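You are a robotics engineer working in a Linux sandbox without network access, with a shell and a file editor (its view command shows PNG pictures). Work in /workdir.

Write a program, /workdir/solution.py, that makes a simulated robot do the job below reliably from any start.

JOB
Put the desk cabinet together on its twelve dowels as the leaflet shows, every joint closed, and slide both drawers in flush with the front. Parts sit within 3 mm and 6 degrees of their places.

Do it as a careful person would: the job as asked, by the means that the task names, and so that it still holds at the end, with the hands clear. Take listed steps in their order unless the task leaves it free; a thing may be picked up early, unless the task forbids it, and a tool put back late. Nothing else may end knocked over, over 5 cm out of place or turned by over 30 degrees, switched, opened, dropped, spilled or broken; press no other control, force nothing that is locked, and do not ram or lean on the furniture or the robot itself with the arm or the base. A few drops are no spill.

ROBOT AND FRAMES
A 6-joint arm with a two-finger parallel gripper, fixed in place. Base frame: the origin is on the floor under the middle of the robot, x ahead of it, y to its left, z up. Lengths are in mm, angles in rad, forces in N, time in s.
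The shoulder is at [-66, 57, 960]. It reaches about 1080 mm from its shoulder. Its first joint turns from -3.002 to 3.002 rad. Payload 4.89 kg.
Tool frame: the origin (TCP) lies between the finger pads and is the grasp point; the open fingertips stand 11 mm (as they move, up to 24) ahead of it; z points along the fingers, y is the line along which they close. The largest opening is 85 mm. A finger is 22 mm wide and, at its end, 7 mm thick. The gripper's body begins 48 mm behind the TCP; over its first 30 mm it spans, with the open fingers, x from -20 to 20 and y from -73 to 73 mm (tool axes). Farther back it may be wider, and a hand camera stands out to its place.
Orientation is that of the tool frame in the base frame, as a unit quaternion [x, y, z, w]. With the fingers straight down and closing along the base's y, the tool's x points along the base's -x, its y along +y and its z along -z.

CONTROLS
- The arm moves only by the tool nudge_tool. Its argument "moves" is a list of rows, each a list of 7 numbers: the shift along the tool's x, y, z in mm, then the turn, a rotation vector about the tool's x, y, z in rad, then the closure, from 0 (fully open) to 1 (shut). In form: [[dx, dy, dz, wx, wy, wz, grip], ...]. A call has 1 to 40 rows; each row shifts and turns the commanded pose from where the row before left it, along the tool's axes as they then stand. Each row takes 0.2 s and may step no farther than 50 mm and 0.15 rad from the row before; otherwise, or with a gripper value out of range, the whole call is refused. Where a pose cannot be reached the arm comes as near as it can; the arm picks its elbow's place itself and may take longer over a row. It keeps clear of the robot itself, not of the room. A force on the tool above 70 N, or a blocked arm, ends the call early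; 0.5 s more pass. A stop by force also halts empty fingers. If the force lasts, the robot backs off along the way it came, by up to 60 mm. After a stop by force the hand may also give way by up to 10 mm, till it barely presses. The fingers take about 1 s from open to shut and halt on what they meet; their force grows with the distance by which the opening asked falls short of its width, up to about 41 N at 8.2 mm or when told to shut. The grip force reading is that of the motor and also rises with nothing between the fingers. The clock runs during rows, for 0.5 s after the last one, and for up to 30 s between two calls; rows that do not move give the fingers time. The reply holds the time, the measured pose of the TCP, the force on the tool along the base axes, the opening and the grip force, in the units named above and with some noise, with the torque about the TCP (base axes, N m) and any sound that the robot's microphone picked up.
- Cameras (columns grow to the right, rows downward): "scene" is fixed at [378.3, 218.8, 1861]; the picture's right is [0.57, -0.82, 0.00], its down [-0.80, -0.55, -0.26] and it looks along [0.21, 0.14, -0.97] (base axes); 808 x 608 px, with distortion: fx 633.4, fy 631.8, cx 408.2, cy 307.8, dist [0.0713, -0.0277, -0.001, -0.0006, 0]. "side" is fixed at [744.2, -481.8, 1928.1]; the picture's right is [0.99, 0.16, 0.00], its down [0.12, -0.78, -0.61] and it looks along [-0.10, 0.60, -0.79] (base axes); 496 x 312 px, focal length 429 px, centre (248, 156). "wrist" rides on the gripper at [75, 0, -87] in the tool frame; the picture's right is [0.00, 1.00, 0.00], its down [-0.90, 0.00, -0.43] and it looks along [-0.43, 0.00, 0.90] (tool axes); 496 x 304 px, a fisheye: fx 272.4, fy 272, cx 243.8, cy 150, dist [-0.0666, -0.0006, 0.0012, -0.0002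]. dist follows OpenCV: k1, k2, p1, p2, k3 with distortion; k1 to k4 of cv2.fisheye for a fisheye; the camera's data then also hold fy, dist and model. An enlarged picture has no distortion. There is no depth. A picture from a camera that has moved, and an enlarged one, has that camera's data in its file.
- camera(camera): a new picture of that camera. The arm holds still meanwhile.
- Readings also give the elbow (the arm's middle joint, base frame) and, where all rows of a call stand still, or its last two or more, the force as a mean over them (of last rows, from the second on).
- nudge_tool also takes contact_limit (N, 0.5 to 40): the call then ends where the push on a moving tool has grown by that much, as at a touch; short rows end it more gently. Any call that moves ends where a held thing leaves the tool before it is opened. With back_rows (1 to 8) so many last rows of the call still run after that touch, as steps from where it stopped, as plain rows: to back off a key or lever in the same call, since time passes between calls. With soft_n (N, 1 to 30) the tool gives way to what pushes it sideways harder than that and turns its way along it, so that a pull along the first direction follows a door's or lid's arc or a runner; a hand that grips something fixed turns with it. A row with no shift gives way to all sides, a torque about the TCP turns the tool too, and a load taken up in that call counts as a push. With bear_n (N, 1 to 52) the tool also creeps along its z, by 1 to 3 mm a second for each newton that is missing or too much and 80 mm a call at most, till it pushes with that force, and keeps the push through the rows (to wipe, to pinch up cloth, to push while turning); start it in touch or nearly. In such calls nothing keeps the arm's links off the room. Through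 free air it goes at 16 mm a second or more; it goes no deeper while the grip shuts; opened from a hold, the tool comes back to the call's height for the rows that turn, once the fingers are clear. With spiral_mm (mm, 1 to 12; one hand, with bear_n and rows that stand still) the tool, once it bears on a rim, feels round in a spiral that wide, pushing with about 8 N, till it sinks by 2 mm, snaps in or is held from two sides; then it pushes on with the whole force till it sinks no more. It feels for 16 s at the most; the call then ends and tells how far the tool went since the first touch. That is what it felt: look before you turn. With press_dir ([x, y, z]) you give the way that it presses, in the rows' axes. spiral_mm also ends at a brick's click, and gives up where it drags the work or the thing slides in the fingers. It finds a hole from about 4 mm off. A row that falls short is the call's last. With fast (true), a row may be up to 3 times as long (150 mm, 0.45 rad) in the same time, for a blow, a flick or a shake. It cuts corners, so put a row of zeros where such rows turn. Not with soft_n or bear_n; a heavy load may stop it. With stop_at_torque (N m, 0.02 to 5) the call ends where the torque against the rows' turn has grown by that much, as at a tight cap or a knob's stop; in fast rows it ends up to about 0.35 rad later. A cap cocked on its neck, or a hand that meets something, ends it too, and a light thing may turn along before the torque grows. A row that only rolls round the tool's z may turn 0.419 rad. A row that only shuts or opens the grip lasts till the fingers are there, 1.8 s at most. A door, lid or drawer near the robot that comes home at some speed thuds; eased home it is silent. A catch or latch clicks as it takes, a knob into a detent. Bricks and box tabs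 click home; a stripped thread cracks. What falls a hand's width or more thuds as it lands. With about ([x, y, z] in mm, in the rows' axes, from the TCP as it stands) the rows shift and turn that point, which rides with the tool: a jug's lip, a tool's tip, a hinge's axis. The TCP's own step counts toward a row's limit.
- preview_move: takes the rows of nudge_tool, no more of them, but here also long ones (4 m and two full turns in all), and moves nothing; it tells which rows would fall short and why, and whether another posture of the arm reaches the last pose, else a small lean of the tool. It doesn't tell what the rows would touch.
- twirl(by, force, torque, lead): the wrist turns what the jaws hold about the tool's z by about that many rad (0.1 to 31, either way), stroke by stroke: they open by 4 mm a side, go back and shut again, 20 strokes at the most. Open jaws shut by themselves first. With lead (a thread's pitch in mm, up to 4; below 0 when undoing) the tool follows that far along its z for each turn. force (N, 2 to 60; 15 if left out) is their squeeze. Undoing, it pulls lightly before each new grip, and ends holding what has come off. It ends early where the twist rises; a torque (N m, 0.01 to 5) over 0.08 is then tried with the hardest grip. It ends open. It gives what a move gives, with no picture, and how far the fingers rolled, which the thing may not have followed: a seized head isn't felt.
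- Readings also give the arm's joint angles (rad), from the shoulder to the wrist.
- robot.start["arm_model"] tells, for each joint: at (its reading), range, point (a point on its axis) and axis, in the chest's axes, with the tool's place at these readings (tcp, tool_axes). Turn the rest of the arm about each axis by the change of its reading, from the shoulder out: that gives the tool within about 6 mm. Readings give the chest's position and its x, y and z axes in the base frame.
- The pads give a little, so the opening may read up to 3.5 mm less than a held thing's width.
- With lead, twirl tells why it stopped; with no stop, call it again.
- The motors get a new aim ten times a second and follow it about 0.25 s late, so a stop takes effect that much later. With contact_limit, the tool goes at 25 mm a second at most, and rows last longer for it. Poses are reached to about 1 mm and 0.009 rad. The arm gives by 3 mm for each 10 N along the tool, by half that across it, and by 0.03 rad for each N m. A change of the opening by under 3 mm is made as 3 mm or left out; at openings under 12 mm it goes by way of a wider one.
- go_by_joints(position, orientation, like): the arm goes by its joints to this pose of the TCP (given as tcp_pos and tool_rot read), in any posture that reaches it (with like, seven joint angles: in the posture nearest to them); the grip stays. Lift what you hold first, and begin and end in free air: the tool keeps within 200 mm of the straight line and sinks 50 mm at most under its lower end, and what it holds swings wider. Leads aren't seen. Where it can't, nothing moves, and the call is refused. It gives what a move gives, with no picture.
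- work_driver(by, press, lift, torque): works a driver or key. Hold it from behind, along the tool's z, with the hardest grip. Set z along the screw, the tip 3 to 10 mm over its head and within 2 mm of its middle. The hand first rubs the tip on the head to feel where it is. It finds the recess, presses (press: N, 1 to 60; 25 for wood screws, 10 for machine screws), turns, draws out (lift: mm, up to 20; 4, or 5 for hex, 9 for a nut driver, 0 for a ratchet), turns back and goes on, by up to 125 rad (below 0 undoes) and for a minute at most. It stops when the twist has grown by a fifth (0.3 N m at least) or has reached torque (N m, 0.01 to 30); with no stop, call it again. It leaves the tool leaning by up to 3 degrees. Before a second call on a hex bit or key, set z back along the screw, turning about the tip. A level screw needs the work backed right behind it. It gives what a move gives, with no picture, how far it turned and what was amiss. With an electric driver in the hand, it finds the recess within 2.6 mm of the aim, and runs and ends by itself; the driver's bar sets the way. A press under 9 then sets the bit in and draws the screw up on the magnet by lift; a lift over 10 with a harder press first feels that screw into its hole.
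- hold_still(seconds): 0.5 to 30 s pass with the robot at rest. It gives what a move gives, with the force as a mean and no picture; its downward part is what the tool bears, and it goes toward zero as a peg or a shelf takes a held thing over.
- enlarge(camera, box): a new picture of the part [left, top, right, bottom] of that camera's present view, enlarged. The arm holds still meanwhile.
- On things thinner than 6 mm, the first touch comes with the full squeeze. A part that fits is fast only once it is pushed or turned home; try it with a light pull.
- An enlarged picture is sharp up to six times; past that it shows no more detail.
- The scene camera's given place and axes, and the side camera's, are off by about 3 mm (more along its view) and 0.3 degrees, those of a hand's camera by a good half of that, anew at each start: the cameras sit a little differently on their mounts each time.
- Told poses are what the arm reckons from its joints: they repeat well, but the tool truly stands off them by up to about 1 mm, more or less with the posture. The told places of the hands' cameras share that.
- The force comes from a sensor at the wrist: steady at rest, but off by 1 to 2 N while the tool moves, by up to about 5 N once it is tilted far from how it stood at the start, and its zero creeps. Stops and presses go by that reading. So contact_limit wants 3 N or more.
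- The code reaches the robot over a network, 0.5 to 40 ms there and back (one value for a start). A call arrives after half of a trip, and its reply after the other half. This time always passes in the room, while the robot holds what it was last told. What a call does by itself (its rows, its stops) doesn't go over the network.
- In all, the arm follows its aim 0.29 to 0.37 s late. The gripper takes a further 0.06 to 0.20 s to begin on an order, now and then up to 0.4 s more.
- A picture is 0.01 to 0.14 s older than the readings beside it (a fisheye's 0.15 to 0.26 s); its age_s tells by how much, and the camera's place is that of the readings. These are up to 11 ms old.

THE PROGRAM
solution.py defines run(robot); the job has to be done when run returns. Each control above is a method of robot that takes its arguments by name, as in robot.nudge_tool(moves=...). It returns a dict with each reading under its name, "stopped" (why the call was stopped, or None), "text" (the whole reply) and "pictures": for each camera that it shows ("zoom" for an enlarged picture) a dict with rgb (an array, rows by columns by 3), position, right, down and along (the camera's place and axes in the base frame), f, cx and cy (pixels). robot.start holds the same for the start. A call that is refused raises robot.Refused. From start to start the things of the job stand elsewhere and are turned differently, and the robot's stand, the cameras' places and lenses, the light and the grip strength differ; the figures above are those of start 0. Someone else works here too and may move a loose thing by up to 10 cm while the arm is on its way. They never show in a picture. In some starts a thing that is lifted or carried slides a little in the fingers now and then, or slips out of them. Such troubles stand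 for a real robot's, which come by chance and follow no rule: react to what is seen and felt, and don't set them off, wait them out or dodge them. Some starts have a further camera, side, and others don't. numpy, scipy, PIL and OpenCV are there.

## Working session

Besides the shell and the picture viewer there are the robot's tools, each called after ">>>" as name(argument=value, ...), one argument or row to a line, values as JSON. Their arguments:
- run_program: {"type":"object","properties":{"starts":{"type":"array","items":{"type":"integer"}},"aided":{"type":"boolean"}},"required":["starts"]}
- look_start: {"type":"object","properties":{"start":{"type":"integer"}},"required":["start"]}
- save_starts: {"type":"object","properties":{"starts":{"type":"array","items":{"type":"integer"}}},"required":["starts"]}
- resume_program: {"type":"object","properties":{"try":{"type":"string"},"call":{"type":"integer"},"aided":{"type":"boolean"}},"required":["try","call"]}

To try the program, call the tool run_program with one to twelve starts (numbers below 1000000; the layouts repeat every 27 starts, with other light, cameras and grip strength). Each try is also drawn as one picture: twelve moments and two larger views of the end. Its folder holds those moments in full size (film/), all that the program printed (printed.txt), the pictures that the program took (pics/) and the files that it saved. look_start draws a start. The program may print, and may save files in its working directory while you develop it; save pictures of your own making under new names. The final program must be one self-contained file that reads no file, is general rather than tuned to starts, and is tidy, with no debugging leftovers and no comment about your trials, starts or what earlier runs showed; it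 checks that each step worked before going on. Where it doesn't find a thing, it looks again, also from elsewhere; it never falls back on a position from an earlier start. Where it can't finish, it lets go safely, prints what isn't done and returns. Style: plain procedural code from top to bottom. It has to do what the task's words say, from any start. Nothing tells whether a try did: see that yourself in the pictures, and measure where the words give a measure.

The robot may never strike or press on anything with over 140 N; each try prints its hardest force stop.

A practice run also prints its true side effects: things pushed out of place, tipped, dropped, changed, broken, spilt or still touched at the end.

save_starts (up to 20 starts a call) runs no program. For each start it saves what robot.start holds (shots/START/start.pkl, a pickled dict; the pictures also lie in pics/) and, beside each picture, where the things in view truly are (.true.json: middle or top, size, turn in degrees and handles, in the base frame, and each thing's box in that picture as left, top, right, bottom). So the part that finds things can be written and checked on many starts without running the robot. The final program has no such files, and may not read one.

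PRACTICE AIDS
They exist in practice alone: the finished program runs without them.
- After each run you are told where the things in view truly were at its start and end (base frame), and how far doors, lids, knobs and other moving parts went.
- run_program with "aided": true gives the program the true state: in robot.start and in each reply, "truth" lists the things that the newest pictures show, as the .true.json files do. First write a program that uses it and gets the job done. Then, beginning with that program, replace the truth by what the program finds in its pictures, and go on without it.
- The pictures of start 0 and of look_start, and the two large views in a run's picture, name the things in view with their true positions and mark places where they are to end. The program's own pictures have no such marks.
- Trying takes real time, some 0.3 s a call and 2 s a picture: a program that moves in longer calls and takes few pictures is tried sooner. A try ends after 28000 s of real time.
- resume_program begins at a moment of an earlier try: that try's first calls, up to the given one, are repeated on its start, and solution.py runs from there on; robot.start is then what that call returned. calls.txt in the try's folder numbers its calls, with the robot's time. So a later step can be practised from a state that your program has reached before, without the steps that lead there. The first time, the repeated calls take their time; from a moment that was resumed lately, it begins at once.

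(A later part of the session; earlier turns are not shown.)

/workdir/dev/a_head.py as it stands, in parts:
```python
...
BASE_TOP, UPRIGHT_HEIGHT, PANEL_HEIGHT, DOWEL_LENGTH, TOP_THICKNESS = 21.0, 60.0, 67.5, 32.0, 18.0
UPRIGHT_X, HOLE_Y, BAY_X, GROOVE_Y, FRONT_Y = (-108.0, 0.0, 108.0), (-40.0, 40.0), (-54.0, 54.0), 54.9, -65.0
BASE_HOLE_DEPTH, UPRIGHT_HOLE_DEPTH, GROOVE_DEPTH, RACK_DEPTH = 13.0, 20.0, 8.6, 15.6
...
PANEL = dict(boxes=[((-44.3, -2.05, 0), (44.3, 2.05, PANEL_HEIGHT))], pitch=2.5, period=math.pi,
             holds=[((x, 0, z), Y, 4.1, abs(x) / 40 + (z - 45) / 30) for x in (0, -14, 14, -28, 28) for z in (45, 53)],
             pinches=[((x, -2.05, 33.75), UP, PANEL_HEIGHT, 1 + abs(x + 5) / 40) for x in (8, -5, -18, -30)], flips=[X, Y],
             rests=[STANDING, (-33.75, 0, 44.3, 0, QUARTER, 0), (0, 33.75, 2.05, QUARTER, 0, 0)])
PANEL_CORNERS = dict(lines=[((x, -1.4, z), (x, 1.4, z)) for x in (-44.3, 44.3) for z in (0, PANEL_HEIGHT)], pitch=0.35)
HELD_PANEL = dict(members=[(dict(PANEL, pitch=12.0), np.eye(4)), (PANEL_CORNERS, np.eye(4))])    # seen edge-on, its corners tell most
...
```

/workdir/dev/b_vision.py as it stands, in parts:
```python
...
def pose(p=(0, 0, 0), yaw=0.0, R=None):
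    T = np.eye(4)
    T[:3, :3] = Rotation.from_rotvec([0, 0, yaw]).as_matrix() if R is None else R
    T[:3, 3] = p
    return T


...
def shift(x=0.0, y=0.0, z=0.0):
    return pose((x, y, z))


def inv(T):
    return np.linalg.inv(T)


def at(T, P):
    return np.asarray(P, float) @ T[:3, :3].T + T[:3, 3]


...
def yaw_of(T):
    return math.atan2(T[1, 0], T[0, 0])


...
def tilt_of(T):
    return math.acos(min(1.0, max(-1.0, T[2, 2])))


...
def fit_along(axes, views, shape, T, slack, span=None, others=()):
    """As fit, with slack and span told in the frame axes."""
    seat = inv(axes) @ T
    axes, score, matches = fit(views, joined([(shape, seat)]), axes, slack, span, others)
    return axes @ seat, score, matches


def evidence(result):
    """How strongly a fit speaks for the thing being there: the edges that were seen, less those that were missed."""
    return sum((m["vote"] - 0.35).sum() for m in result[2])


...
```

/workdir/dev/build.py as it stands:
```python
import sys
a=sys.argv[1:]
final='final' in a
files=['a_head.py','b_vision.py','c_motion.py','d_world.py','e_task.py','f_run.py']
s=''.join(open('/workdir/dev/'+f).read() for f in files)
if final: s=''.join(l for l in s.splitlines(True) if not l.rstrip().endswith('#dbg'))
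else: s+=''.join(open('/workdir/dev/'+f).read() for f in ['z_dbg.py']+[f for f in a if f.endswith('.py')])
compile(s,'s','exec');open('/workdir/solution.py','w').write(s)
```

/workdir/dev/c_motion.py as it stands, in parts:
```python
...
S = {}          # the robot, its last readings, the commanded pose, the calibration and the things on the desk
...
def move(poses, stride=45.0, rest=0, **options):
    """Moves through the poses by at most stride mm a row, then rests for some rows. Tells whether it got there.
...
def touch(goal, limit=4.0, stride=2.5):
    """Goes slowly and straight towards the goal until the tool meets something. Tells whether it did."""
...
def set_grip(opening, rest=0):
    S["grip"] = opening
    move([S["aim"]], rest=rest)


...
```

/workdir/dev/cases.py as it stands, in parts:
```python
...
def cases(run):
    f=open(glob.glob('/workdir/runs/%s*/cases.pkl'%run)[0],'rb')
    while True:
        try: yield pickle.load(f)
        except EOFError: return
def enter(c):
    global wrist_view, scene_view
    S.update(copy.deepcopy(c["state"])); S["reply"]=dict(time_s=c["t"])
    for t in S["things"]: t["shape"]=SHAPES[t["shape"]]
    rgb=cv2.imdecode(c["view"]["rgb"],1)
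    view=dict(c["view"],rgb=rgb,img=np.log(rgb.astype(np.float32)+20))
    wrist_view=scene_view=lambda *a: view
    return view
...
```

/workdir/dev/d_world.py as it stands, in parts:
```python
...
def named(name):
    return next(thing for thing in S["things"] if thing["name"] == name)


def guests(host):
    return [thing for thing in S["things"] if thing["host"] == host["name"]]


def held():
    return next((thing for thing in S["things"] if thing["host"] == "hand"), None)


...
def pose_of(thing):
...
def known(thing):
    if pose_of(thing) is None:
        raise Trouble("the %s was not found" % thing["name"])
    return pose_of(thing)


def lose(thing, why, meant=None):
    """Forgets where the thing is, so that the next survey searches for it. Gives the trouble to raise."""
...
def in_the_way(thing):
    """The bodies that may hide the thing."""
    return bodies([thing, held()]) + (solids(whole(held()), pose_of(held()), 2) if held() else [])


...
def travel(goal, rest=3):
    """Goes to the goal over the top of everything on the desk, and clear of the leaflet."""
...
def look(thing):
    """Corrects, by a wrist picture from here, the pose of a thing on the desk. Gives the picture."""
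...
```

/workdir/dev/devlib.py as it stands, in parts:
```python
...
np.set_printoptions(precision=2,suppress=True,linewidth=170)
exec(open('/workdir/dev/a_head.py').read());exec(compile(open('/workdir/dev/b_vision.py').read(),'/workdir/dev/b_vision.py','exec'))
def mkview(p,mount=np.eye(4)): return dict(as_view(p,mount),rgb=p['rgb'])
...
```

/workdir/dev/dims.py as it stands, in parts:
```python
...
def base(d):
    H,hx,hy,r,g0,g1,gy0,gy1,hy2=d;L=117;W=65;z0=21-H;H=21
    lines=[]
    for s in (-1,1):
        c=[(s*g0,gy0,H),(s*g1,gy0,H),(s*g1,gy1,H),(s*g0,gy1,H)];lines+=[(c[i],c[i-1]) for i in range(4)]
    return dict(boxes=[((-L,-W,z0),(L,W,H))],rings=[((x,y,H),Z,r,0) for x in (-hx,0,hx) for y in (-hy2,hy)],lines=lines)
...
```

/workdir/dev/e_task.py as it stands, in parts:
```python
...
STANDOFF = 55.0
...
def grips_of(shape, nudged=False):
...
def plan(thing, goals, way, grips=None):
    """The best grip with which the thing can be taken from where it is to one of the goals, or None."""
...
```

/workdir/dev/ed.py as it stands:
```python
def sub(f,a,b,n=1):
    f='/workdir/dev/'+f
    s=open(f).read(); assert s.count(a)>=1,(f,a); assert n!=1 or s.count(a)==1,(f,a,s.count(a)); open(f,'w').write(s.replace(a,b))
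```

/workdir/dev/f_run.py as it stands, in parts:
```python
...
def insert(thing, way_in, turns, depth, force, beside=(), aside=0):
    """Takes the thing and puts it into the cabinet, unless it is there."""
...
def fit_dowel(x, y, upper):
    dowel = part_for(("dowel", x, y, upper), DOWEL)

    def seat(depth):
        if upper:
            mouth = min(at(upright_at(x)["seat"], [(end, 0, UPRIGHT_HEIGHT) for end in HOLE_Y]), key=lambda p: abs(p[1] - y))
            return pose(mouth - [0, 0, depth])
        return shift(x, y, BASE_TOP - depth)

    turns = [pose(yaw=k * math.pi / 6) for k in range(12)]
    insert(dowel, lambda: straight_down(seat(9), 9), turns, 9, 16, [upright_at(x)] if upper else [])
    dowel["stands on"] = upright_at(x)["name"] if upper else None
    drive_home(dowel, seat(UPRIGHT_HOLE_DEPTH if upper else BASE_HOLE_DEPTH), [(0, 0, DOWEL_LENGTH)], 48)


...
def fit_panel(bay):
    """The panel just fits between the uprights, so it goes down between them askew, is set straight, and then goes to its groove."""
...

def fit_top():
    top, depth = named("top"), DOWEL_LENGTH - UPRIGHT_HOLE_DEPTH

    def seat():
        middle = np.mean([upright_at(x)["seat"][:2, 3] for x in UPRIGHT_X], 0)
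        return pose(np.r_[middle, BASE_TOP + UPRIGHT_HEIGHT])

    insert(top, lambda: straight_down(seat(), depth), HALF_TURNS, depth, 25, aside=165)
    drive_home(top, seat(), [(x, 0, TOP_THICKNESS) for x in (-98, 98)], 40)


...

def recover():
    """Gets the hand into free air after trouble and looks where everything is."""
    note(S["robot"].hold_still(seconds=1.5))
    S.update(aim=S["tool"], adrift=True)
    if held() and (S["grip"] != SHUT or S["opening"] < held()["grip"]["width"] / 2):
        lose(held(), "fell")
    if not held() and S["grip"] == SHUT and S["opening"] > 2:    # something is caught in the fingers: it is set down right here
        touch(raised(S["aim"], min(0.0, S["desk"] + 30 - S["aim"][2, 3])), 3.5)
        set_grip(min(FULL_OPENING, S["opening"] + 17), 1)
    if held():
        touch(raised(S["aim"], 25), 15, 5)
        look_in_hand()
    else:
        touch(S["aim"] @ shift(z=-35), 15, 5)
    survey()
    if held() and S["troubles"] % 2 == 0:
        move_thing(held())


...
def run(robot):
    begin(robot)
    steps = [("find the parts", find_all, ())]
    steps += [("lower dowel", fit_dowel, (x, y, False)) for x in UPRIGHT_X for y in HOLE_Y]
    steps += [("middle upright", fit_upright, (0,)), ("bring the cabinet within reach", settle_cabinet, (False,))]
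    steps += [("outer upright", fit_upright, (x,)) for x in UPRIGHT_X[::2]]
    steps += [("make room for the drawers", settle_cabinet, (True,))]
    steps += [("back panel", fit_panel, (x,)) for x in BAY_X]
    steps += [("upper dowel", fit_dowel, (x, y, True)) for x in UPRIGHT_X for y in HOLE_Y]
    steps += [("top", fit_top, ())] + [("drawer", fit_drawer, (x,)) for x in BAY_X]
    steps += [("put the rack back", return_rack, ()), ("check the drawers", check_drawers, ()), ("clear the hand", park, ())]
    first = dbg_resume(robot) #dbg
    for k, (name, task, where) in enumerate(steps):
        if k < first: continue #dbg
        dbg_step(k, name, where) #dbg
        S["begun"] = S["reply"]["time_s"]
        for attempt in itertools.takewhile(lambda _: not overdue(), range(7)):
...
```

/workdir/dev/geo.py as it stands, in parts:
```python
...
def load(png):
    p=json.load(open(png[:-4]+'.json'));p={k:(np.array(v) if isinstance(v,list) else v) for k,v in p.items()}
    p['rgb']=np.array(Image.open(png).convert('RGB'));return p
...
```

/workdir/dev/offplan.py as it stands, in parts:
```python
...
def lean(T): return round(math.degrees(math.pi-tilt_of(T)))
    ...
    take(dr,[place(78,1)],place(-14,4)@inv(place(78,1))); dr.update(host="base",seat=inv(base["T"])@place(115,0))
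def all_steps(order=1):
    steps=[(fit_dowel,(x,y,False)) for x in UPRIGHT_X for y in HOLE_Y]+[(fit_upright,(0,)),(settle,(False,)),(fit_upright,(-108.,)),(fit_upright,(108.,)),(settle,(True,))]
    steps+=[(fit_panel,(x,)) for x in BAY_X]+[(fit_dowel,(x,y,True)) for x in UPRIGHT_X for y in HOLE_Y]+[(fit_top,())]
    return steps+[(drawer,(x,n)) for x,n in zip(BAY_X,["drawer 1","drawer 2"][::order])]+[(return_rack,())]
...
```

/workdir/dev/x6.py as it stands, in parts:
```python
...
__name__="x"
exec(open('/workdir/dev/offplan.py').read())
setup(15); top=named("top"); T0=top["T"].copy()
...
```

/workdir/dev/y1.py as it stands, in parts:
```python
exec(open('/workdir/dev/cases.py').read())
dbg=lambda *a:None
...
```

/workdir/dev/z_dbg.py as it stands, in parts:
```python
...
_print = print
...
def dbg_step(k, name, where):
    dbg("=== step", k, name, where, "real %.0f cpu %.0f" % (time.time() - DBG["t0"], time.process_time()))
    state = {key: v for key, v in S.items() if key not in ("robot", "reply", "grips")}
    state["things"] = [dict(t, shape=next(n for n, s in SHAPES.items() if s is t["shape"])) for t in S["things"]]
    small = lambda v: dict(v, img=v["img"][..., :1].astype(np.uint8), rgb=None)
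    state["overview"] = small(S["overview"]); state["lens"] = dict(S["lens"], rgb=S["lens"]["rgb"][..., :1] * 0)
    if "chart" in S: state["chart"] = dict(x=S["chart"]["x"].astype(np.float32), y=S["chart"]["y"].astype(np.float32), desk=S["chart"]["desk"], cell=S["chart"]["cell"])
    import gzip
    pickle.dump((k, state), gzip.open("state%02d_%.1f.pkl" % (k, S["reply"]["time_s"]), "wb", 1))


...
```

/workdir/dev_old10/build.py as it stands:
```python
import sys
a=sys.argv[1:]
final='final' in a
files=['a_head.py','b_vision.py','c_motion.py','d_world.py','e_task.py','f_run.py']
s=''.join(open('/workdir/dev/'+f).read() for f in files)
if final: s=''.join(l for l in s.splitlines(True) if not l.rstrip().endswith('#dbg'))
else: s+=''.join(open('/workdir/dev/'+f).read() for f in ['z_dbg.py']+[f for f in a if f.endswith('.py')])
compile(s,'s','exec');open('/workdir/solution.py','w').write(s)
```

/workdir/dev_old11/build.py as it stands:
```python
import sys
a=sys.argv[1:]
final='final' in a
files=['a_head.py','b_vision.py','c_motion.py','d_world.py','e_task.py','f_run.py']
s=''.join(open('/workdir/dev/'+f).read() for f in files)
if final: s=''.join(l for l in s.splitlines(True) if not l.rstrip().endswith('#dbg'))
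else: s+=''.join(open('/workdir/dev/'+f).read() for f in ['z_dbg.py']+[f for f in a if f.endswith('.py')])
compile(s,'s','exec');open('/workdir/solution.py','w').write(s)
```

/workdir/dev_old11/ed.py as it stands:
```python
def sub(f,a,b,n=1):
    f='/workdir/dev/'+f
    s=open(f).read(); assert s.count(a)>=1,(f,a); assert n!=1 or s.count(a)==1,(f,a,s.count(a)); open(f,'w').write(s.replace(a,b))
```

```bash
cd /workdir; cat dev/b_vision.py | sed -n 1,300p; cat show.py mont.py
```

```text
# ---------------------------------------------------------------- poses

def pose(p=(0, 0, 0), yaw=0.0, R=None):
    T = np.eye(4)
    T[:3, :3] = Rotation.from_rotvec([0, 0, yaw]).as_matrix() if R is None else R
    T[:3, 3] = p
    return T


def step(v):
    """The pose of a shift v[:3] and a rotation vector v[3:]."""
    return pose(v[:3], R=Rotation.from_rotvec(np.array(v[3:], float)).as_matrix())


def shift(x=0.0, y=0.0, z=0.0):
    return pose((x, y, z))


def inv(T):
    return np.linalg.inv(T)


def at(T, P):
    return np.asarray(P, float) @ T[:3, :3].T + T[:3, 3]


def about(point, turn):
    return pose(point) @ step([0, 0, 0, *turn]) @ inv(pose(point))


def dot(a, b):
    return (a * b).sum(-1)


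def yaw_of(T):
    return math.atan2(T[1, 0], T[0, 0])


def turn_of(T):
    return Rotation.from_matrix(T[:3, :3]).as_rotvec()


def tilt_of(T):
    return math.acos(min(1.0, max(-1.0, T[2, 2])))


def wrap(a, period=2 * math.pi):
    return (a + period / 2) % period - period / 2


def unit(v):
    v = np.asarray(v, float)
    return v / np.maximum(np.linalg.norm(v, axis=-1, keepdims=True), 1e-9)


# ---------------------------------------------------------------- fitting a shape's edges to pictures

def project(view, P):
    Q = at(inv(view["T"]), P)
    q = Q[..., :2] / np.maximum(Q[..., 2:], 1e-3)
    if "bend" in view:
        r2 = np.minimum((q ** 2).sum(-1, keepdims=True), 1.2)
        q = q * (1 + view["bend"][0] * r2 + view["bend"][1] * r2 ** 2)
    return q * view["f"] + view["c"]


def as_view(picture, mount=np.eye(4), hand=()):
    R = Rotation.from_matrix(np.stack([picture["right"], picture["down"], picture["along"]], 1)).as_matrix()
    view = dict(T=pose(picture["position"], R=R) @ mount, f=np.array([picture["f"], picture.get("fy", picture["f"])]),
                c=np.array([picture["cx"], picture["cy"]]), img=np.log(picture["rgb"].astype(np.float32) + 20), hand=list(hand))
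    if picture.get("model") == "radial":
        view["bend"] = picture["dist"][:2]
    return view


def segment(a, b, pitch):
    a, b = np.array(a, float), np.array(b, float)
    n = max(1, int(round(np.linalg.norm(b - a) / pitch - 0.3)))
    return a + np.outer((np.arange(n) + 0.5) / n, b - a), np.tile(unit(b - a), (n, 1))


def box_edges(box):
    edges = []
    for axis in range(3):
        for i in (0, 1):
            for j in (0, 1):
                a = np.zeros(3)
                a[(axis + 1) % 3], a[(axis + 2) % 3] = box[i][(axis + 1) % 3], box[j][(axis + 2) % 3]
                b = a.copy()
                a[axis], b[axis] = box[0][axis], box[1][axis]
                edges.append((a, b))
    return edges


def joined(members):
    """One shape made of several, given as (shape, its pose in the whole)."""
    return dict(members=list(members), period=2 * math.pi)


def outline(shape, eye):
    """Points on a shape's edges and the edges' directions, for an eye given in the shape's frame."""
    if "members" in shape:
        found = [(outline(member, at(inv(T), eye)), T) for member, T in shape["members"]]
        return np.concatenate([at(T, P) for (P, _), T in found]), np.concatenate([D @ T[:3, :3].T for (_, D), T in found])
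    pitch = shape.get("pitch", 4.0)
    lines = list(shape.get("lines", []))
    rings = list(shape.get("rings", []))
    for box in shape.get("boxes", []):
        lines += box_edges(box)
    found = []
    for a, b, radius in shape.get("rods", []):
        a, b = np.array(a, float), np.array(b, float)
        axis = unit(b - a)
        out = eye - a - axis * ((eye - a) @ axis)
        far = np.linalg.norm(out)
        if far > 2 * radius:
            k = radius / far
            for side in (-1, 1):
                rim = radius * (k * out / far + side * math.sqrt(1 - k * k) * np.cross(axis, out / far))
                found.append(segment(a + rim, b + rim, 1.5))
    for centre, axis, radius, *faces in rings:
        axis, sight = np.array(axis, float), unit(eye - np.array(centre))
        u = np.roll(np.abs(axis), 1)
        angle = np.arange(20)[:, None] * math.pi / 10
        spoke = np.cos(angle) * u + np.sin(angle) * np.cross(axis, u)
        shown = [(math.cos(a) * spoke + math.sin(a) * axis) @ sight > 0 for a in np.radians(faces)]
        keep = shown[0] != shown[1] if faces else np.full(20, sight @ axis > 0)
        found.append(((centre + radius * spoke)[keep], np.cross(axis, spoke)[keep]))
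    found += [segment(a, b, pitch) for a, b in lines]
    return np.concatenate([f[0] for f in found]), np.concatenate([f[1] for f in found])


def solids(shape, T, grow=0.0):
    """A shape's body as a list of (pose, low corner, high corner)."""
    if "members" in shape:
        return [body for member, place in shape["members"] for body in solids(member, T @ place, grow)]
    return [(T, np.array(lo) - grow, np.array(hi) + grow) for lo, hi in shape.get("boxes", []) + shape.get("bulk", [])]


def hidden(eye, P, bodies):
    behind = np.zeros(len(P), bool)
    for T, lo, hi in bodies:
        back = inv(T)
        e = at(back, eye)
        d = at(back, P) - e
        d[np.abs(d) < 1e-9] = 1e-9
        t0, t1 = (lo - e) / d, (hi - e) / d
        enter, leave = np.minimum(t0, t1).max(1), np.maximum(t0, t1).min(1)
        behind |= (enter < leave) & (enter < 1) & (leave > 0)
    return behind


def edge_profiles(view, shape, T, others, reach):
    """For each visible edge point: how much the picture looks like an edge, along the edge's normal."""
    eye = view["T"][:3, 3]
    P, D = outline(shape, at(inv(T), eye))
    W = at(T, P)
    uv = project(view, W)
    size = np.array(view["img"].shape[1::-1])
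    along = project(view, at(T, P + D)) - uv
    scale = view["f"][0] / np.linalg.norm(W - eye, axis=1)
    facing = (np.linalg.norm(along, axis=1) > 0.3 * scale) & ~hidden(eye, W, solids(shape, T, -0.08))
    keep = facing & (uv > 4).all(1) & (uv < size - 5).all(1) & (at(inv(view["T"]), W)[:, 2] > 20)
    keep[keep] = ~hidden(eye, W[keep], list(others) + view["hand"])
    if keep.sum() < 3:
        return None
    P, uv, along = P[keep], uv[keep], unit(along[keep])
    normal = along[:, ::-1] * [1, -1]
    n = int(min(90, (reach + 2) * np.median(scale[keep]))) + 6
    s = np.arange(-n, n + 1)
    colour = 0
    for k in (-2, -1, 1, 2, 0):
        q = (uv[:, None] + s[None, :, None] * normal[:, None] + k * along[:, None]).astype(np.float32)
        colour = colour + cv2.remap(view["img"], q[..., 0], q[..., 1], cv2.INTER_LINEAR, borderMode=cv2.BORDER_REPLICATE) / 5
    slope = ndimage.gaussian_filter1d(colour, 1.0, axis=1, order=1, mode="nearest")
    tint = slope - slope.mean(2, keepdims=True)
    g = np.sqrt(slope.mean(2) ** 2 + 4 * (tint ** 2).sum(2))
    left, right = np.roll(g, 1, 1), np.roll(g, -1, 1)
    peak = (g >= left) & (g > right)
    peak[:, [0, -1]] = False
    where = s + np.clip(0.5 * (left - right) / np.minimum(left - 2 * g + right, -1e-9), -0.5, 0.5)
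    rival = ndimage.maximum_filter1d(g, 2 * int(4 * np.median(scale[keep])) + 1, axis=1)    # wood grain is faint next to a true edge
    strength = np.where(peak, g ** 2 / (g ** 2 + EDGE_CONTRAST ** 2), 0) * (0.5 + 0.5 * g / np.maximum(rival, 1e-6))
    if "fresh" in view:
        strength *= cv2.remap(view["fresh"], q[..., 0], q[..., 1], cv2.INTER_LINEAR)
    return dict(view=view, P=P, uv=uv, normal=normal, where=where, strength=strength, n=n, scale=np.median(scale[keep]),
                shown=keep.sum() / facing.sum())


def offsets(prof, T):
    return ((project(prof["view"], at(T, prof["P"])) - prof["uv"]) * prof["normal"]).sum(1)


def jacobian(prof, T):
    d = offsets(prof, T)
    return d, np.stack([(offsets(prof, T @ step(np.eye(6)[k] * h)) - d) / h for k, h in enumerate([0.1] * 3 + [1e-3] * 3)], 1)


def nearest_edge(prof, d, width):
    vote = prof["strength"] * np.exp(-0.5 * ((prof["where"] - d[:, None]) / width) ** 2)
    best = vote.argmax(1)
    rows = np.arange(len(d))
    return prof["where"][rows, best], vote[rows, best]


def search(views, shape, T, span, others):
    """The best pose on a grid round T; span gives the half range along and about each of the shape's axes."""
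    span = np.array(span, float)
    arm = np.abs(outline(shape, at(inv(T), views[0]["T"][:3, 3]))[0]).max()
    extent = span * np.repeat([1.0, arm], 3)
    profs = [p for p in (edge_profiles(v, shape, T, others, np.linalg.norm(extent)) for v in views) if p]
    if not profs:
        return T
    cell = max(extent.max() / 12, 1.5 / min(p["scale"] for p in profs))
    while np.prod(2 * np.ceil(extent / cell) + 1) > 12000:
        cell *= 1.1
    axes = [np.linspace(-s, s, 2 * int(np.ceil(e / cell)) + 1) for s, e in zip(span, extent)]
    grid = np.stack(np.meshgrid(*axes, indexing="ij"), -1).reshape(-1, 6).astype(np.float32)
    total = 0
    for p in profs:
        width = max(1.0, 0.6 * cell * p["scale"])
        soft = p["strength"].copy()
        for k in range(1, int(2 * width) + 1):
            near = p["strength"] * math.exp(-0.5 * (k / width) ** 2)
            soft[:, k:] = np.maximum(soft[:, k:], near[:, :-k])
            soft[:, :-k] = np.maximum(soft[:, :-k], near[:, k:])
        J = jacobian(p, T)[1].astype(np.float32)
        for i in range(len(J)):
            total = total + soft[i][np.clip((grid @ J[i] + p["n"] + 0.5).astype(int), 0, 2 * p["n"])]
    total = total * (1 - 0.01 * ((grid / np.maximum(span, 1e-6)) ** 2).sum(1))
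    return T @ step(grid[np.argmax(total)].astype(float))


def fit(views, shape, T, slack, span=None, others=()):
    """Fits a shape's pose to the pictures' edges. slack: how far it may go along and about each of its axes.

    Gives the pose, the share of its visible edges that the pictures show, and the matched edge points."""
    if span is not None:
        span = np.array(span, float)
        T = search(views, shape, T, span, others)
        if span[:3].max() > 6:
            T = search(views, shape, T, span / 4, others)
    slack = np.array(slack, float)
    gone = np.zeros(6)
    for widths in ((3.0, 2.5, 2.0), (1.5, 1.2, 1.0, 1.0)):
        profs = [p for p in (edge_profiles(v, shape, T, others, 2.0) for v in views) if p]
        if not profs:
            return T, 0.0, []
        for width in widths:
            H, b = np.eye(6), -gone
            for p in profs:
                d, J = jacobian(p, T)
                where, vote = nearest_edge(p, d, width)
                J = J * slack
                H = H + J.T @ (J * vote[:, None])
                b = b + J.T @ (vote * (where - d))
            move = np.linalg.solve(H, b)
            gone = gone + move
            T = T @ step(move * slack)
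    matches = []
    for p in profs:
        where, vote = nearest_edge(p, offsets(p, T), 1.2)
        matches.append(dict(p, uv=p["uv"] + where[:, None] * p["normal"], vote=vote))
    return T, float(np.concatenate([m["vote"] for m in matches]).mean()), matches


def fit_along(axes, views, shape, T, slack, span=None, others=()):
    """As fit, with slack and span told in the frame axes."""
    seat = inv(axes) @ T
    axes, score, matches = fit(views, joined([(shape, seat)]), axes, slack, span, others)
    return axes @ seat, score, matches


def evidence(result):
    """How strongly a fit speaks for the thing being there: the edges that were seen, less those that were missed."""
    return sum((m["vote"] - 0.35).sum() for m in result[2])


def trust(result):
    """A fit's score, cut down if most of the thing is out of sight."""
    return result[1] * min(1.0, max([m["shown"] for m in result[2]] + [0]) / 0.6)


# ---------------------------------------------------------------- searching a picture of the desk
# A chart is a grid of places on the desk, into which a picture is redrawn as if seen from above.

def chart_of(view, height, low, high, cell, eye=(0.3, 0.2, 3000.0)):
    x, y = np.meshgrid(np.arange(low[0], high[0], cell), np.arange(low[1], high[1], cell))
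    return dict(view=view, x=x, y=y, height=height, cell=cell, eye=np.array(eye), layers={})


def from_above(chart, z):
    """The picture redrawn for things at this height over the desk, and where it has something to tell."""
    view = chart["view"]
    uv = project(view, np.stack([chart["x"], chart["y"], np.full_like(chart["x"], chart["height"] + z)], -1)).astype(np.float32)
    inside = (uv > 5).all(2) & (uv < np.array(view["img"].shape[1::-1]) - 6).all(2)
    if "fresh" in view:
        inside &= cv2.erode(cv2.remap(view["fresh"], uv[..., 0], uv[..., 1], cv2.INTER_LINEAR), np.ones((2, 2), np.uint8)) > 0.9
    return cv2.remap(view["img"], uv[..., 0], uv[..., 1], cv2.INTER_LINEAR, borderMode=cv2.BORDER_REPLICATE), inside

"""show.py COLS SCALE RUN:t0-t1[:word] ... -> pics/a.png"""
import sys,glob,os
from mont import mont
fs=[]
for a in sys.argv[3:]:
    p=a.split(':'); t=[float(x) for x in p[1].split('-')]; t=[t[0]-1,t[-1]+0.1]
    fs+=[f for f in sorted(glob.glob('/workdir/runs/%s*/f[0-9]*.jpg'%p[0])) if t[0]<=int(os.path.basename(f)[1:].split('_')[0])<=t[1] and (len(p)<3 or p[2] in os.path.basename(f))]
if os.path.exists('pics/a.png'): os.remove('pics/a.png')
print([os.path.basename(f) for f in fs]); mont(fs[:12],'/workdir/pics/a.png',int(sys.argv[1]),float(sys.argv[2]))
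import sys
from PIL import Image
def mont(files,out,cols=2,scale=1.0):
    ims=[Image.open(f).convert('RGB') if isinstance(f,str) else Image.fromarray(f) for f in files]
    ims=[im.resize((int(im.width*scale),int(im.height*scale)),Image.LANCZOS) for im in ims]
    w=max(i.width for i in ims);h=max(i.height for i in ims)
    W=Image.new('RGB',(w*cols,h*((len(ims)+cols-1)//cols)))
    for j,im in enumerate(ims): W.paste(im,((j%cols)*w,(j//cols)*h))
    W.save(out)
if __name__=='__main__':
    mont(sys.argv[4:],sys.argv[1],int(sys.argv[2]),float(sys.argv[3]))
```

```bash
cd /workdir; python3 dev/build.py; cd dev; cat > lean.py <<'E'
import sys
runs=sys.argv[1:]
exec(open('cases.py').read())
def dbg(*a): pass
for run in runs:
    log=open(glob.glob('/workdir/runs/%s/log.txt'%run)[0]).read().split('\n')
    steps=[(float(l[1:l.index(']')]),int(l.split()[3])) for l in log if '=== step' in l]
    rows={}
    f=open('/workdir/runs/%s/cases.pkl'%run,'rb')
    while True:
        try: c=pickle.load(f)
        except EOFError: break
        if c["caller"]!="look" or c["name"]!="base": continue
        if not any(t["shape"]=="PANEL" and t["host"]=="base" for t in c["state"]["things"]): continue
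        view=enter(c); base=named("base")
        try: look(base)
        except Trouble: continue
        k=[s for t,s in steps if t<=c["t"]][-1]
        for p in guests(base):
            if p["shape"] is PANEL:
                slot=base["T"]@shift(p["seat"][0,3],GROOVE_Y,BASE_TOP-4)
                T0=slot@shift(z=4-GROOVE_DEPTH)
                r=fit_along(slot,[view],PANEL,T0,[0.5,0.1,0.2,0.03,0.003,0.003],(0,0,0,0.1,0,0),in_the_way(p))
                rows.setdefault(round(p["seat"][0,3]/54),[]).append("%d:%.1f%s"%(k,at(inv(slot)@r[0],(0,0,33.75))[1],"?"*int(r[1]<0.6 or evidence(r)<10)))
    _print(run,"yaw",round(math.degrees(yaw_of(base["T"]))))
    for k,v in rows.items(): _print("  ",k," ".join(v),flush=True)
E
export OMP_NUM_THREADS=1; python3 lean.py 040_start117 040_start55 040_start58 040_start62 040_start86 040_start88 > /tmp/l0.txt 2>&1 & python3 lean.py 040_start90 040_start92 040_start93 040_start94 043_start15 043_start20 > /tmp/l1.txt 2>&1; wait; cat /tmp/l0.txt /tmp/l1.txt
```

```text
040_start117 yaw 118
   -1 13:2.2 14:2.4 15:2.3 16:0.1 17:0.0 18:0.1? 19:0.1 20:-0.0? 21:0.0? 21:-0.0? 21:0.0? 21:0.0? 21:0.0? 22:0.0? 22:0.0? 22:0.0? 22:-0.0? 24:0.0? 24:0.0? 25:0.0?
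   1 14:2.0? 15:-2.0 16:-2.0 17:-2.0 18:-2.1 19:-2.0 20:0.0? 21:0.0? 21:0.0? 21:0.0? 21:0.0? 21:0.0? 22:0.0? 22:0.0? 22:0.0? 22:0.0? 24:0.0? 24:0.0? 25:-0.0?
040_start55 yaw -42
   -1 13:2.3 14:-0.0? 15:2.4 16:0.0? 16:0.0? 16:-0.0? 16:-0.0? 16:0.0? 17:2.3 18:2.5 19:2.5 20:2.8 21:0.0? 21:0.0? 21:0.0? 21:0.0? 21:0.0? 22:0.0? 22:0.0? 22:-0.0? 22:0.0? 22:0.0? 24:-0.0? 24:0.0?
   1 14:2.2 15:2.2 16:0.0? 16:-0.0? 16:-0.0? 16:-0.0? 16:-0.0? 17:1.6 18:1.9 19:1.9 20:1.9 21:-0.0? 21:-0.0? 21:0.0? 21:-0.0? 21:0.0? 22:0.0? 22:-0.0? 22:0.0? 22:0.0? 22:0.0? 24:0.0? 24:0.0?
040_start58 yaw -63
   -1 13:2.2? 14:2.1 15:2.2 16:2.2? 17:2.2 18:2.2 19:2.1 20:2.6 21:0.0? 21:0.0? 21:0.0? 21:0.0? 21:-0.0? 21:0.0? 22:0.0? 22:0.0? 22:0.0? 22:0.0? 22:0.0? 22:0.0? 22:0.0? 24:0.0? 24:0.0?
   1 14:-2.1 15:-2.1 16:-2.4 17:-2.5 18:-1.8 19:-2.4 20:-1.9 21:-0.0? 21:0.0? 21:0.0? 21:0.0? 21:0.0? 21:0.0? 22:0.0? 22:0.0? 22:0.0? 22:0.0? 22:0.0? 22:0.0? 22:0.0? 24:0.0? 24:0.0?
040_start62 yaw 38
   -1 13:2.3 14:2.4 15:2.2? 16:2.3 17:2.2 18:2.2 19:2.1? 20:0.0? 21:0.0? 21:-0.0? 21:0.0? 21:0.0? 21:0.0? 21:-0.0? 22:0.0? 22:0.0? 22:-0.0? 22:0.0? 22:-0.0? 24:-0.0? 24:0.0? 24:0.0?
   1 14:-0.0? 15:0.0? 16:2.4 17:-1.1? 18:2.3 19:2.1 20:0.0? 21:0.0? 21:-0.0? 21:-0.0? 21:0.0? 21:0.0? 21:-0.0? 22:0.0? 22:0.0? 22:-0.0? 22:-0.0? 22:-0.0? 24:-0.0? 24:-0.0? 24:0.0?
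040_start86 yaw 136
   -1 13:0.1 14:2.2 15:2.2 16:1.7 17:1.9 18:1.8? 19:2.1 20:0.0? 21:0.0? 21:0.0? 21:0.0? 21:0.0? 21:-0.0? 22:0.0? 22:0.0? 22:-0.0? 22:0.0? 24:-0.0? 24:0.0?
   1 14:0.0? 15:2.1 16:1.8 17:2.0 18:1.8 19:1.9 20:-0.0? 21:0.0? 21:0.0? 21:-0.0? 21:0.0? 21:-0.0? 22:0.0? 22:0.0? 22:-0.0? 22:0.0? 24:-0.0? 24:0.0?
040_start88 yaw -33
   -1 13:0.1 14:0.0? 15:0.0? 16:0.0 17:-0.0 18:0.0 19:0.0? 20:0.2 21:0.0? 21:0.0? 21:0.0? 21:0.0? 21:0.0? 22:-0.0? 22:-0.0? 22:0.0? 22:0.0? 22:0.0? 22:0.0? 24:0.0? 24:0.0? 25:0.0?
   1 14:-0.0? 15:0.0? 16:0.1? 17:1.5? 18:0.0 19:0.1 20:0.3 21:0.0? 21:0.0? 21:0.0? 21:0.0? 21:-0.0? 22:-0.0? 22:-0.0? 22:-0.0? 22:-0.0? 22:0.0? 22:0.0? 24:0.0? 24:0.0? 25:0.0?
040_start90 yaw 118
   -1 13:2.2 14:2.3 15:2.2 16:2.2 17:2.1 18:-2.8? 19:2.2 20:0.0? 21:0.0? 21:0.0? 21:0.0? 22:0.0? 22:0.0? 22:0.0? 22:0.0? 22:0.0? 22:0.0? 24:-0.0? 24:0.0?
   1 14:0.1? 15:0.1 16:0.2 17:0.0 18:-0.1 19:0.2 20:-0.0? 21:0.0? 21:-0.0? 21:0.0? 22:0.0? 22:0.0? 22:0.0? 22:0.0? 22:0.0? 22:0.0? 24:0.0? 24:0.0?
040_start92 yaw 64
   -1 13:0.1 14:1.1 15:1.1 16:1.2 17:0.9 18:-0.0? 19:1.1? 20:0.0? 21:-0.0? 21:0.0? 21:-0.0? 21:0.0? 21:0.0? 21:0.0? 21:-0.0? 22:0.0? 22:0.0? 22:-0.0? 22:-0.0? 22:0.0? 24:0.0? 24:-0.0? 25:0.0?
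   1 14:2.1 15:0.0? 16:2.4 17:2.3 18:2.4 19:2.2 20:0.0? 21:0.0? 21:-0.0? 21:0.0? 21:-0.0? 21:0.0? 21:0.0? 21:-0.0? 22:0.0? 22:-0.0? 22:0.0? 22:0.0? 22:-0.0? 24:0.0? 24:-0.0? 25:0.0?
040_start93 yaw 50
   -1 13:0.0 14:0.1 15:0.1 16:0.0 17:-0.0 18:0.0? 19:-0.0? 20:-0.0? 21:0.0? 21:0.0? 21:-0.0? 21:-0.0? 21:0.0? 21:-0.0? 21:0.0? 21:0.0? 22:0.0? 22:0.0? 22:0.0? 22:-0.0? 22:-0.0? 22:0.0? 24:-0.0? 24:0.0? 25:0.0?
   1 14:2.3 15:0.0? 16:2.4 17:2.4 18:2.3 19:2.3 20:0.0? 21:-0.0? 21:0.0? 21:-0.0? 21:0.0? 21:-0.0? 21:0.0? 21:0.0? 21:0.0? 22:-0.0? 22:0.0? 22:0.0? 22:-0.0? 22:-0.0? 22:-0.0? 24:-0.0? 24:0.0? 25:0.0?
040_start94 yaw -49
   -1 13:2.3 14:2.2? 15:4.2? 16:2.2 17:2.4 18:1.9 19:2.2? 20:2.0 21:0.0? 21:0.0? 21:0.0? 21:0.0? 21:0.0? 22:0.0? 22:0.0? 22:0.0? 22:0.0? 22:0.0? 22:0.0? 24:0.0? 24:0.0? 24:0.0?
   1 14:0.0? 15:-1.4 16:0.1? 17:-1.5 18:-2.1 19:-1.9 20:-2.3 21:0.0? 21:0.0? 21:0.0? 21:0.0? 21:0.0? 22:-0.0? 22:0.0? 22:0.0? 22:0.0? 22:0.0? 22:0.0? 24:-0.0? 24:0.0? 24:0.0?
043_start15 yaw 47
   -1 13:-2.2 14:-2.1 15:-0.0? 16:-2.2 17:-2.2 18:-2.0 19:-2.1 20:0.0? 21:0.0? 21:0.0? 21:-0.0? 21:-0.0? 22:0.0? 22:0.0? 22:0.0? 22:0.0? 22:0.0? 22:-0.0? 23:0.0? 24:0.0? 25:-0.0?
   1 14:-0.0? 15:0.0? 16:2.0 17:-0.0? 18:1.8 19:2.1 20:0.0? 21:0.0? 21:0.0? 21:0.0? 21:-0.0? 22:0.0? 22:-0.0? 22:-0.0? 22:-0.0? 22:-0.0? 22:0.0? 23:0.0? 24:0.0? 25:0.0?
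043_start20 yaw 136
   -1 13:0.1 14:0.3 15:0.1 16:-0.0 17:0.0 18:-0.1? 19:0.0 20:0.0? 21:0.0? 21:-0.0? 21:-0.0? 21:0.0? 22:0.0? 22:0.0? 22:0.0? 22:0.0? 22:0.0? 24:0.0? 24:0.0? 24:0.0?
   1 14:-0.0? 15:-0.0 16:0.0 17:-0.0 18:0.0 19:-0.1 20:0.0? 21:0.0? 21:0.0? 21:0.0? 21:-0.0? 22:-0.0? 22:0.0? 22:0.0? 22:0.0? 22:0.0? 24:-0.0? 24:0.0? 24:0.0?
```

```bash
cd /workdir/dev; python3 - <<'E'
from ed import sub
sub('f_run.py','''    turns = [pose(yaw=k * math.pi / 6) for k in range(12)]
    insert(dowel''','''    base, turns = named("base"), [pose(yaw=k * math.pi / 6) for k in range(12)]
    dowel["hole"] = known(base) @ seat(9)
    if not dowel["host"] and dowel["T"] is not None:    # one that has slipped into its hole by itself stays there
        off = inv(base["T"] @ seat(0)) @ dowel["T"]
        dbg("  dowel from its hole", off[:3, 3], tilt_of(off)) #dbg
        if np.linalg.norm(at(off, (0, 0, 16))[:2]) < 3 and off[2, 3] < -4 and tilt_of(off) < 0.15:
            dowel.update(host="base", seat=seat(-off[2, 3]))
    insert(dowel''')
sub('f_run.py','''def recover():
    """Gets''','''def hole_under(thing):
    """For a held dowel that is still over the hole it came from, or already over the one it is meant for: its pose there. Else None."""
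    holes = [thing["hole"], thing["T"]] if "hole" in thing else []
    return next((T for T in holes if np.linalg.norm((T - pose_of(thing))[:2, 3]) < 60), None)


def recover():
    """Gets''')
sub('f_run.py','''lose(held(), "fell")''','''lose(held(), "fell", hole_under(held()))''')
sub('f_run.py','''def fit_top():''','''def straighten_panel(bay):
    """A panel may be left leaning in its groove. The fingers close round it, without squeezing, and so stand it up."""
    base, panel = named("base"), named(S["places"]["panel", bay])
    if panel["host"] != "base":
        fit_panel(bay)
    panel["seat"] = shift(panel["seat"][0, 3], GROOVE_Y, panel["seat"][2, 3])
    grip = plan(panel, [known(panel)], np.eye(4), grips_of(PANEL_RIM))
    if grip:
        S["grip"] = 26
        travel(known(panel) @ grip["take"] @ shift(z=-STANDOFF))
        look(base)
        tool = known(panel) @ grip["take"]
        move([tool @ shift(z=-STANDOFF + 10), tool @ shift(z=-30)], 25)
        if not touch(tool, 4, 3):
            set_grip(12)
            set_grip(6.5, 5)
            dbg("  straightened", S["opening"], S["force"], S["reply"]["grasp_force"]) #dbg
            set_grip(26)
        move([S["aim"] @ shift(z=-32)], 16)


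def fit_top():''')
sub('f_run.py','''    steps += [("back panel", fit_panel, (x,)) for x in BAY_X]
''','''    steps += [("back panel", fit_panel, (x,)) for x in BAY_X] + [("straighten a back panel", straighten_panel, (x,)) for x in BAY_X[::-1]]
''')
sub('a_head.py','''PANEL_CORNERS =''','''PANEL_RIM = dict(holds=[((x, 0, 53), Y, 9, abs(x) / 40) for x in (0, -14, 14)])
PANEL_CORNERS =''')
E
cat t_at.py; grep -n '"stands on"\|"home"' *.py | grep -v "^t_\|^off"
```

```text
# practice harness: lets parts fall at chosen places (cabinet frame), to exercise the recovery
import sys as _sys
_rows_along = rows_along
AT = dict(step=0, done=set())
_dbg_step = dbg_step


def dbg_step(k, name, where):
    _dbg_step(k, name, where)
    AT["step"] = k


def _target():
    base, block = named("base")["T"], named("dowel block")["T"]
    a, b = points_on(BASE, base, 10), points_on(HOLDER, block, 10)
    d = np.linalg.norm(a[:, None] - b[None], axis=2)
    i, j = np.unravel_index(d.argmin(), d.shape)
    between = a[i] + unit(b[j] - a[i]) * min(14, d.min() / 2)
    return {7: at(base, (20, -10, 0)), 13: at(base, (-30, -95, 0)), 14: between, 15: at(base, (-88, 20, 0)), 16: at(base, (54, 40, 0)),
            17: at(base, (130, 0, 0)), 18: at(base, (18, 0, 0)), 19: at(base, (40, 78, 0))}.get(AT["step"])


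def rows_along(poses, stride):
    rows = _rows_along(poses, stride)
    thing = held()
    if not thing or _sys._getframe(2).f_code.co_name != "travel" or _sys._getframe(3).f_code.co_name != "put_in" or len(rows) < 4:
        return rows
    if AT["step"] in AT["done"] or _target() is None:
        return rows
    AT["done"].add(AT["step"])
    high = max(r[1][2, 3] for r in rows)
    goal = pose((_target() - middle_of(thing["shape"], rows[-1][1] @ thing["seat"])) * [1, 1, 0]) @ rows[-1][1]
    goal = tool_at(within_reach(posture(raised(goal, high - goal[2, 3]) @ step([0, 0, 0, 0.25, 0, 0]))))
    rows = _rows_along(sum(route(S["aim"], goal, high, 1000), []), stride)
    rows += [([0.0] * 6 + [1.0], rows[-1][1])] * 3
    wide = max(0.0, round(1 - (thing["grip"]["width"] + 12) / FULL_OPENING, 3))
    rows += [([0.0] * 6 + [wide], rows[-1][1])] * 4 + [([0.0] * 6 + [1.0], rows[-1][1])] * 8
    print("TEST drop", thing["name"], "at", rows[-1][1][:3, 3])
    return rows
d_world.py:471:        for part in [thing] + [other for other in guests(named(thing["host"])) if other.get("stands on") == thing["name"]]:
e_task.py:199:    thing["stands on"] = None
e_task.py:360:    thing.setdefault("home", pose_of(thing))
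e_task.py:616:    thing.setdefault("home", thing["T"])
f_run.py:65:    dowel["stands on"] = upright_at(x)["name"] if upper else None
f_run.py:282:    if "home" in rack and (rack is held() or np.linalg.norm((known(rack) - rack["home"])[:2, 3]) > 20):
f_run.py:283:        take(rack, [rack["home"]], LIFT)
f_run.py:284:        set_down(rack["home"])
```

```bash
cd /workdir/dev; python3 - <<'E'
from ed import sub
sub('f_run.py','''    if panel["host"] != "base":
        fit_panel(bay)
    panel["seat"] = shift''','''    panel["seat"] = shift''')
sub('offplan.py','''    steps+=[(fit_panel,(x,)) for x in BAY_X]+''','''    steps+=[(fit_panel,(x,)) for x in BAY_X]+[(straighten,(x,)) for x in BAY_X]+''')
sub('offplan.py','''def all_steps(''','''def straighten(bay):
    p=named(S["places"]["panel",bay]); g=plan(p,[known(p)],np.eye(4),grips_of(PANEL_RIM))
    if not g or lean(known(p)@g["take"]): out.append("straighten %s;"%(g and lean(known(p)@g["take"])))
def all_steps(''')
E
cd ..; python3 dev/build.py; cd dev; export OMP_NUM_THREADS=1; python3 offplan.py 1 0 1 2 3 4 5 6 7 8 9 10 > /tmp/a0 2>&1 & python3 offplan.py 1 11 12 13 14 15 16 17 18 19 20 >/tmp/a1 2>&1; wait; cat /tmp/a0 /tmp/a1 | grep -o "^[0-9]* \|straighten [A-Za-z0-9]*\|TROUBLE.*\|Error.*" | tr '\n' ' '
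```

```text
0  1  2  3  4  5  6  7  8  9  10  11  12  13  14  15  16  17  18  19  20  
```

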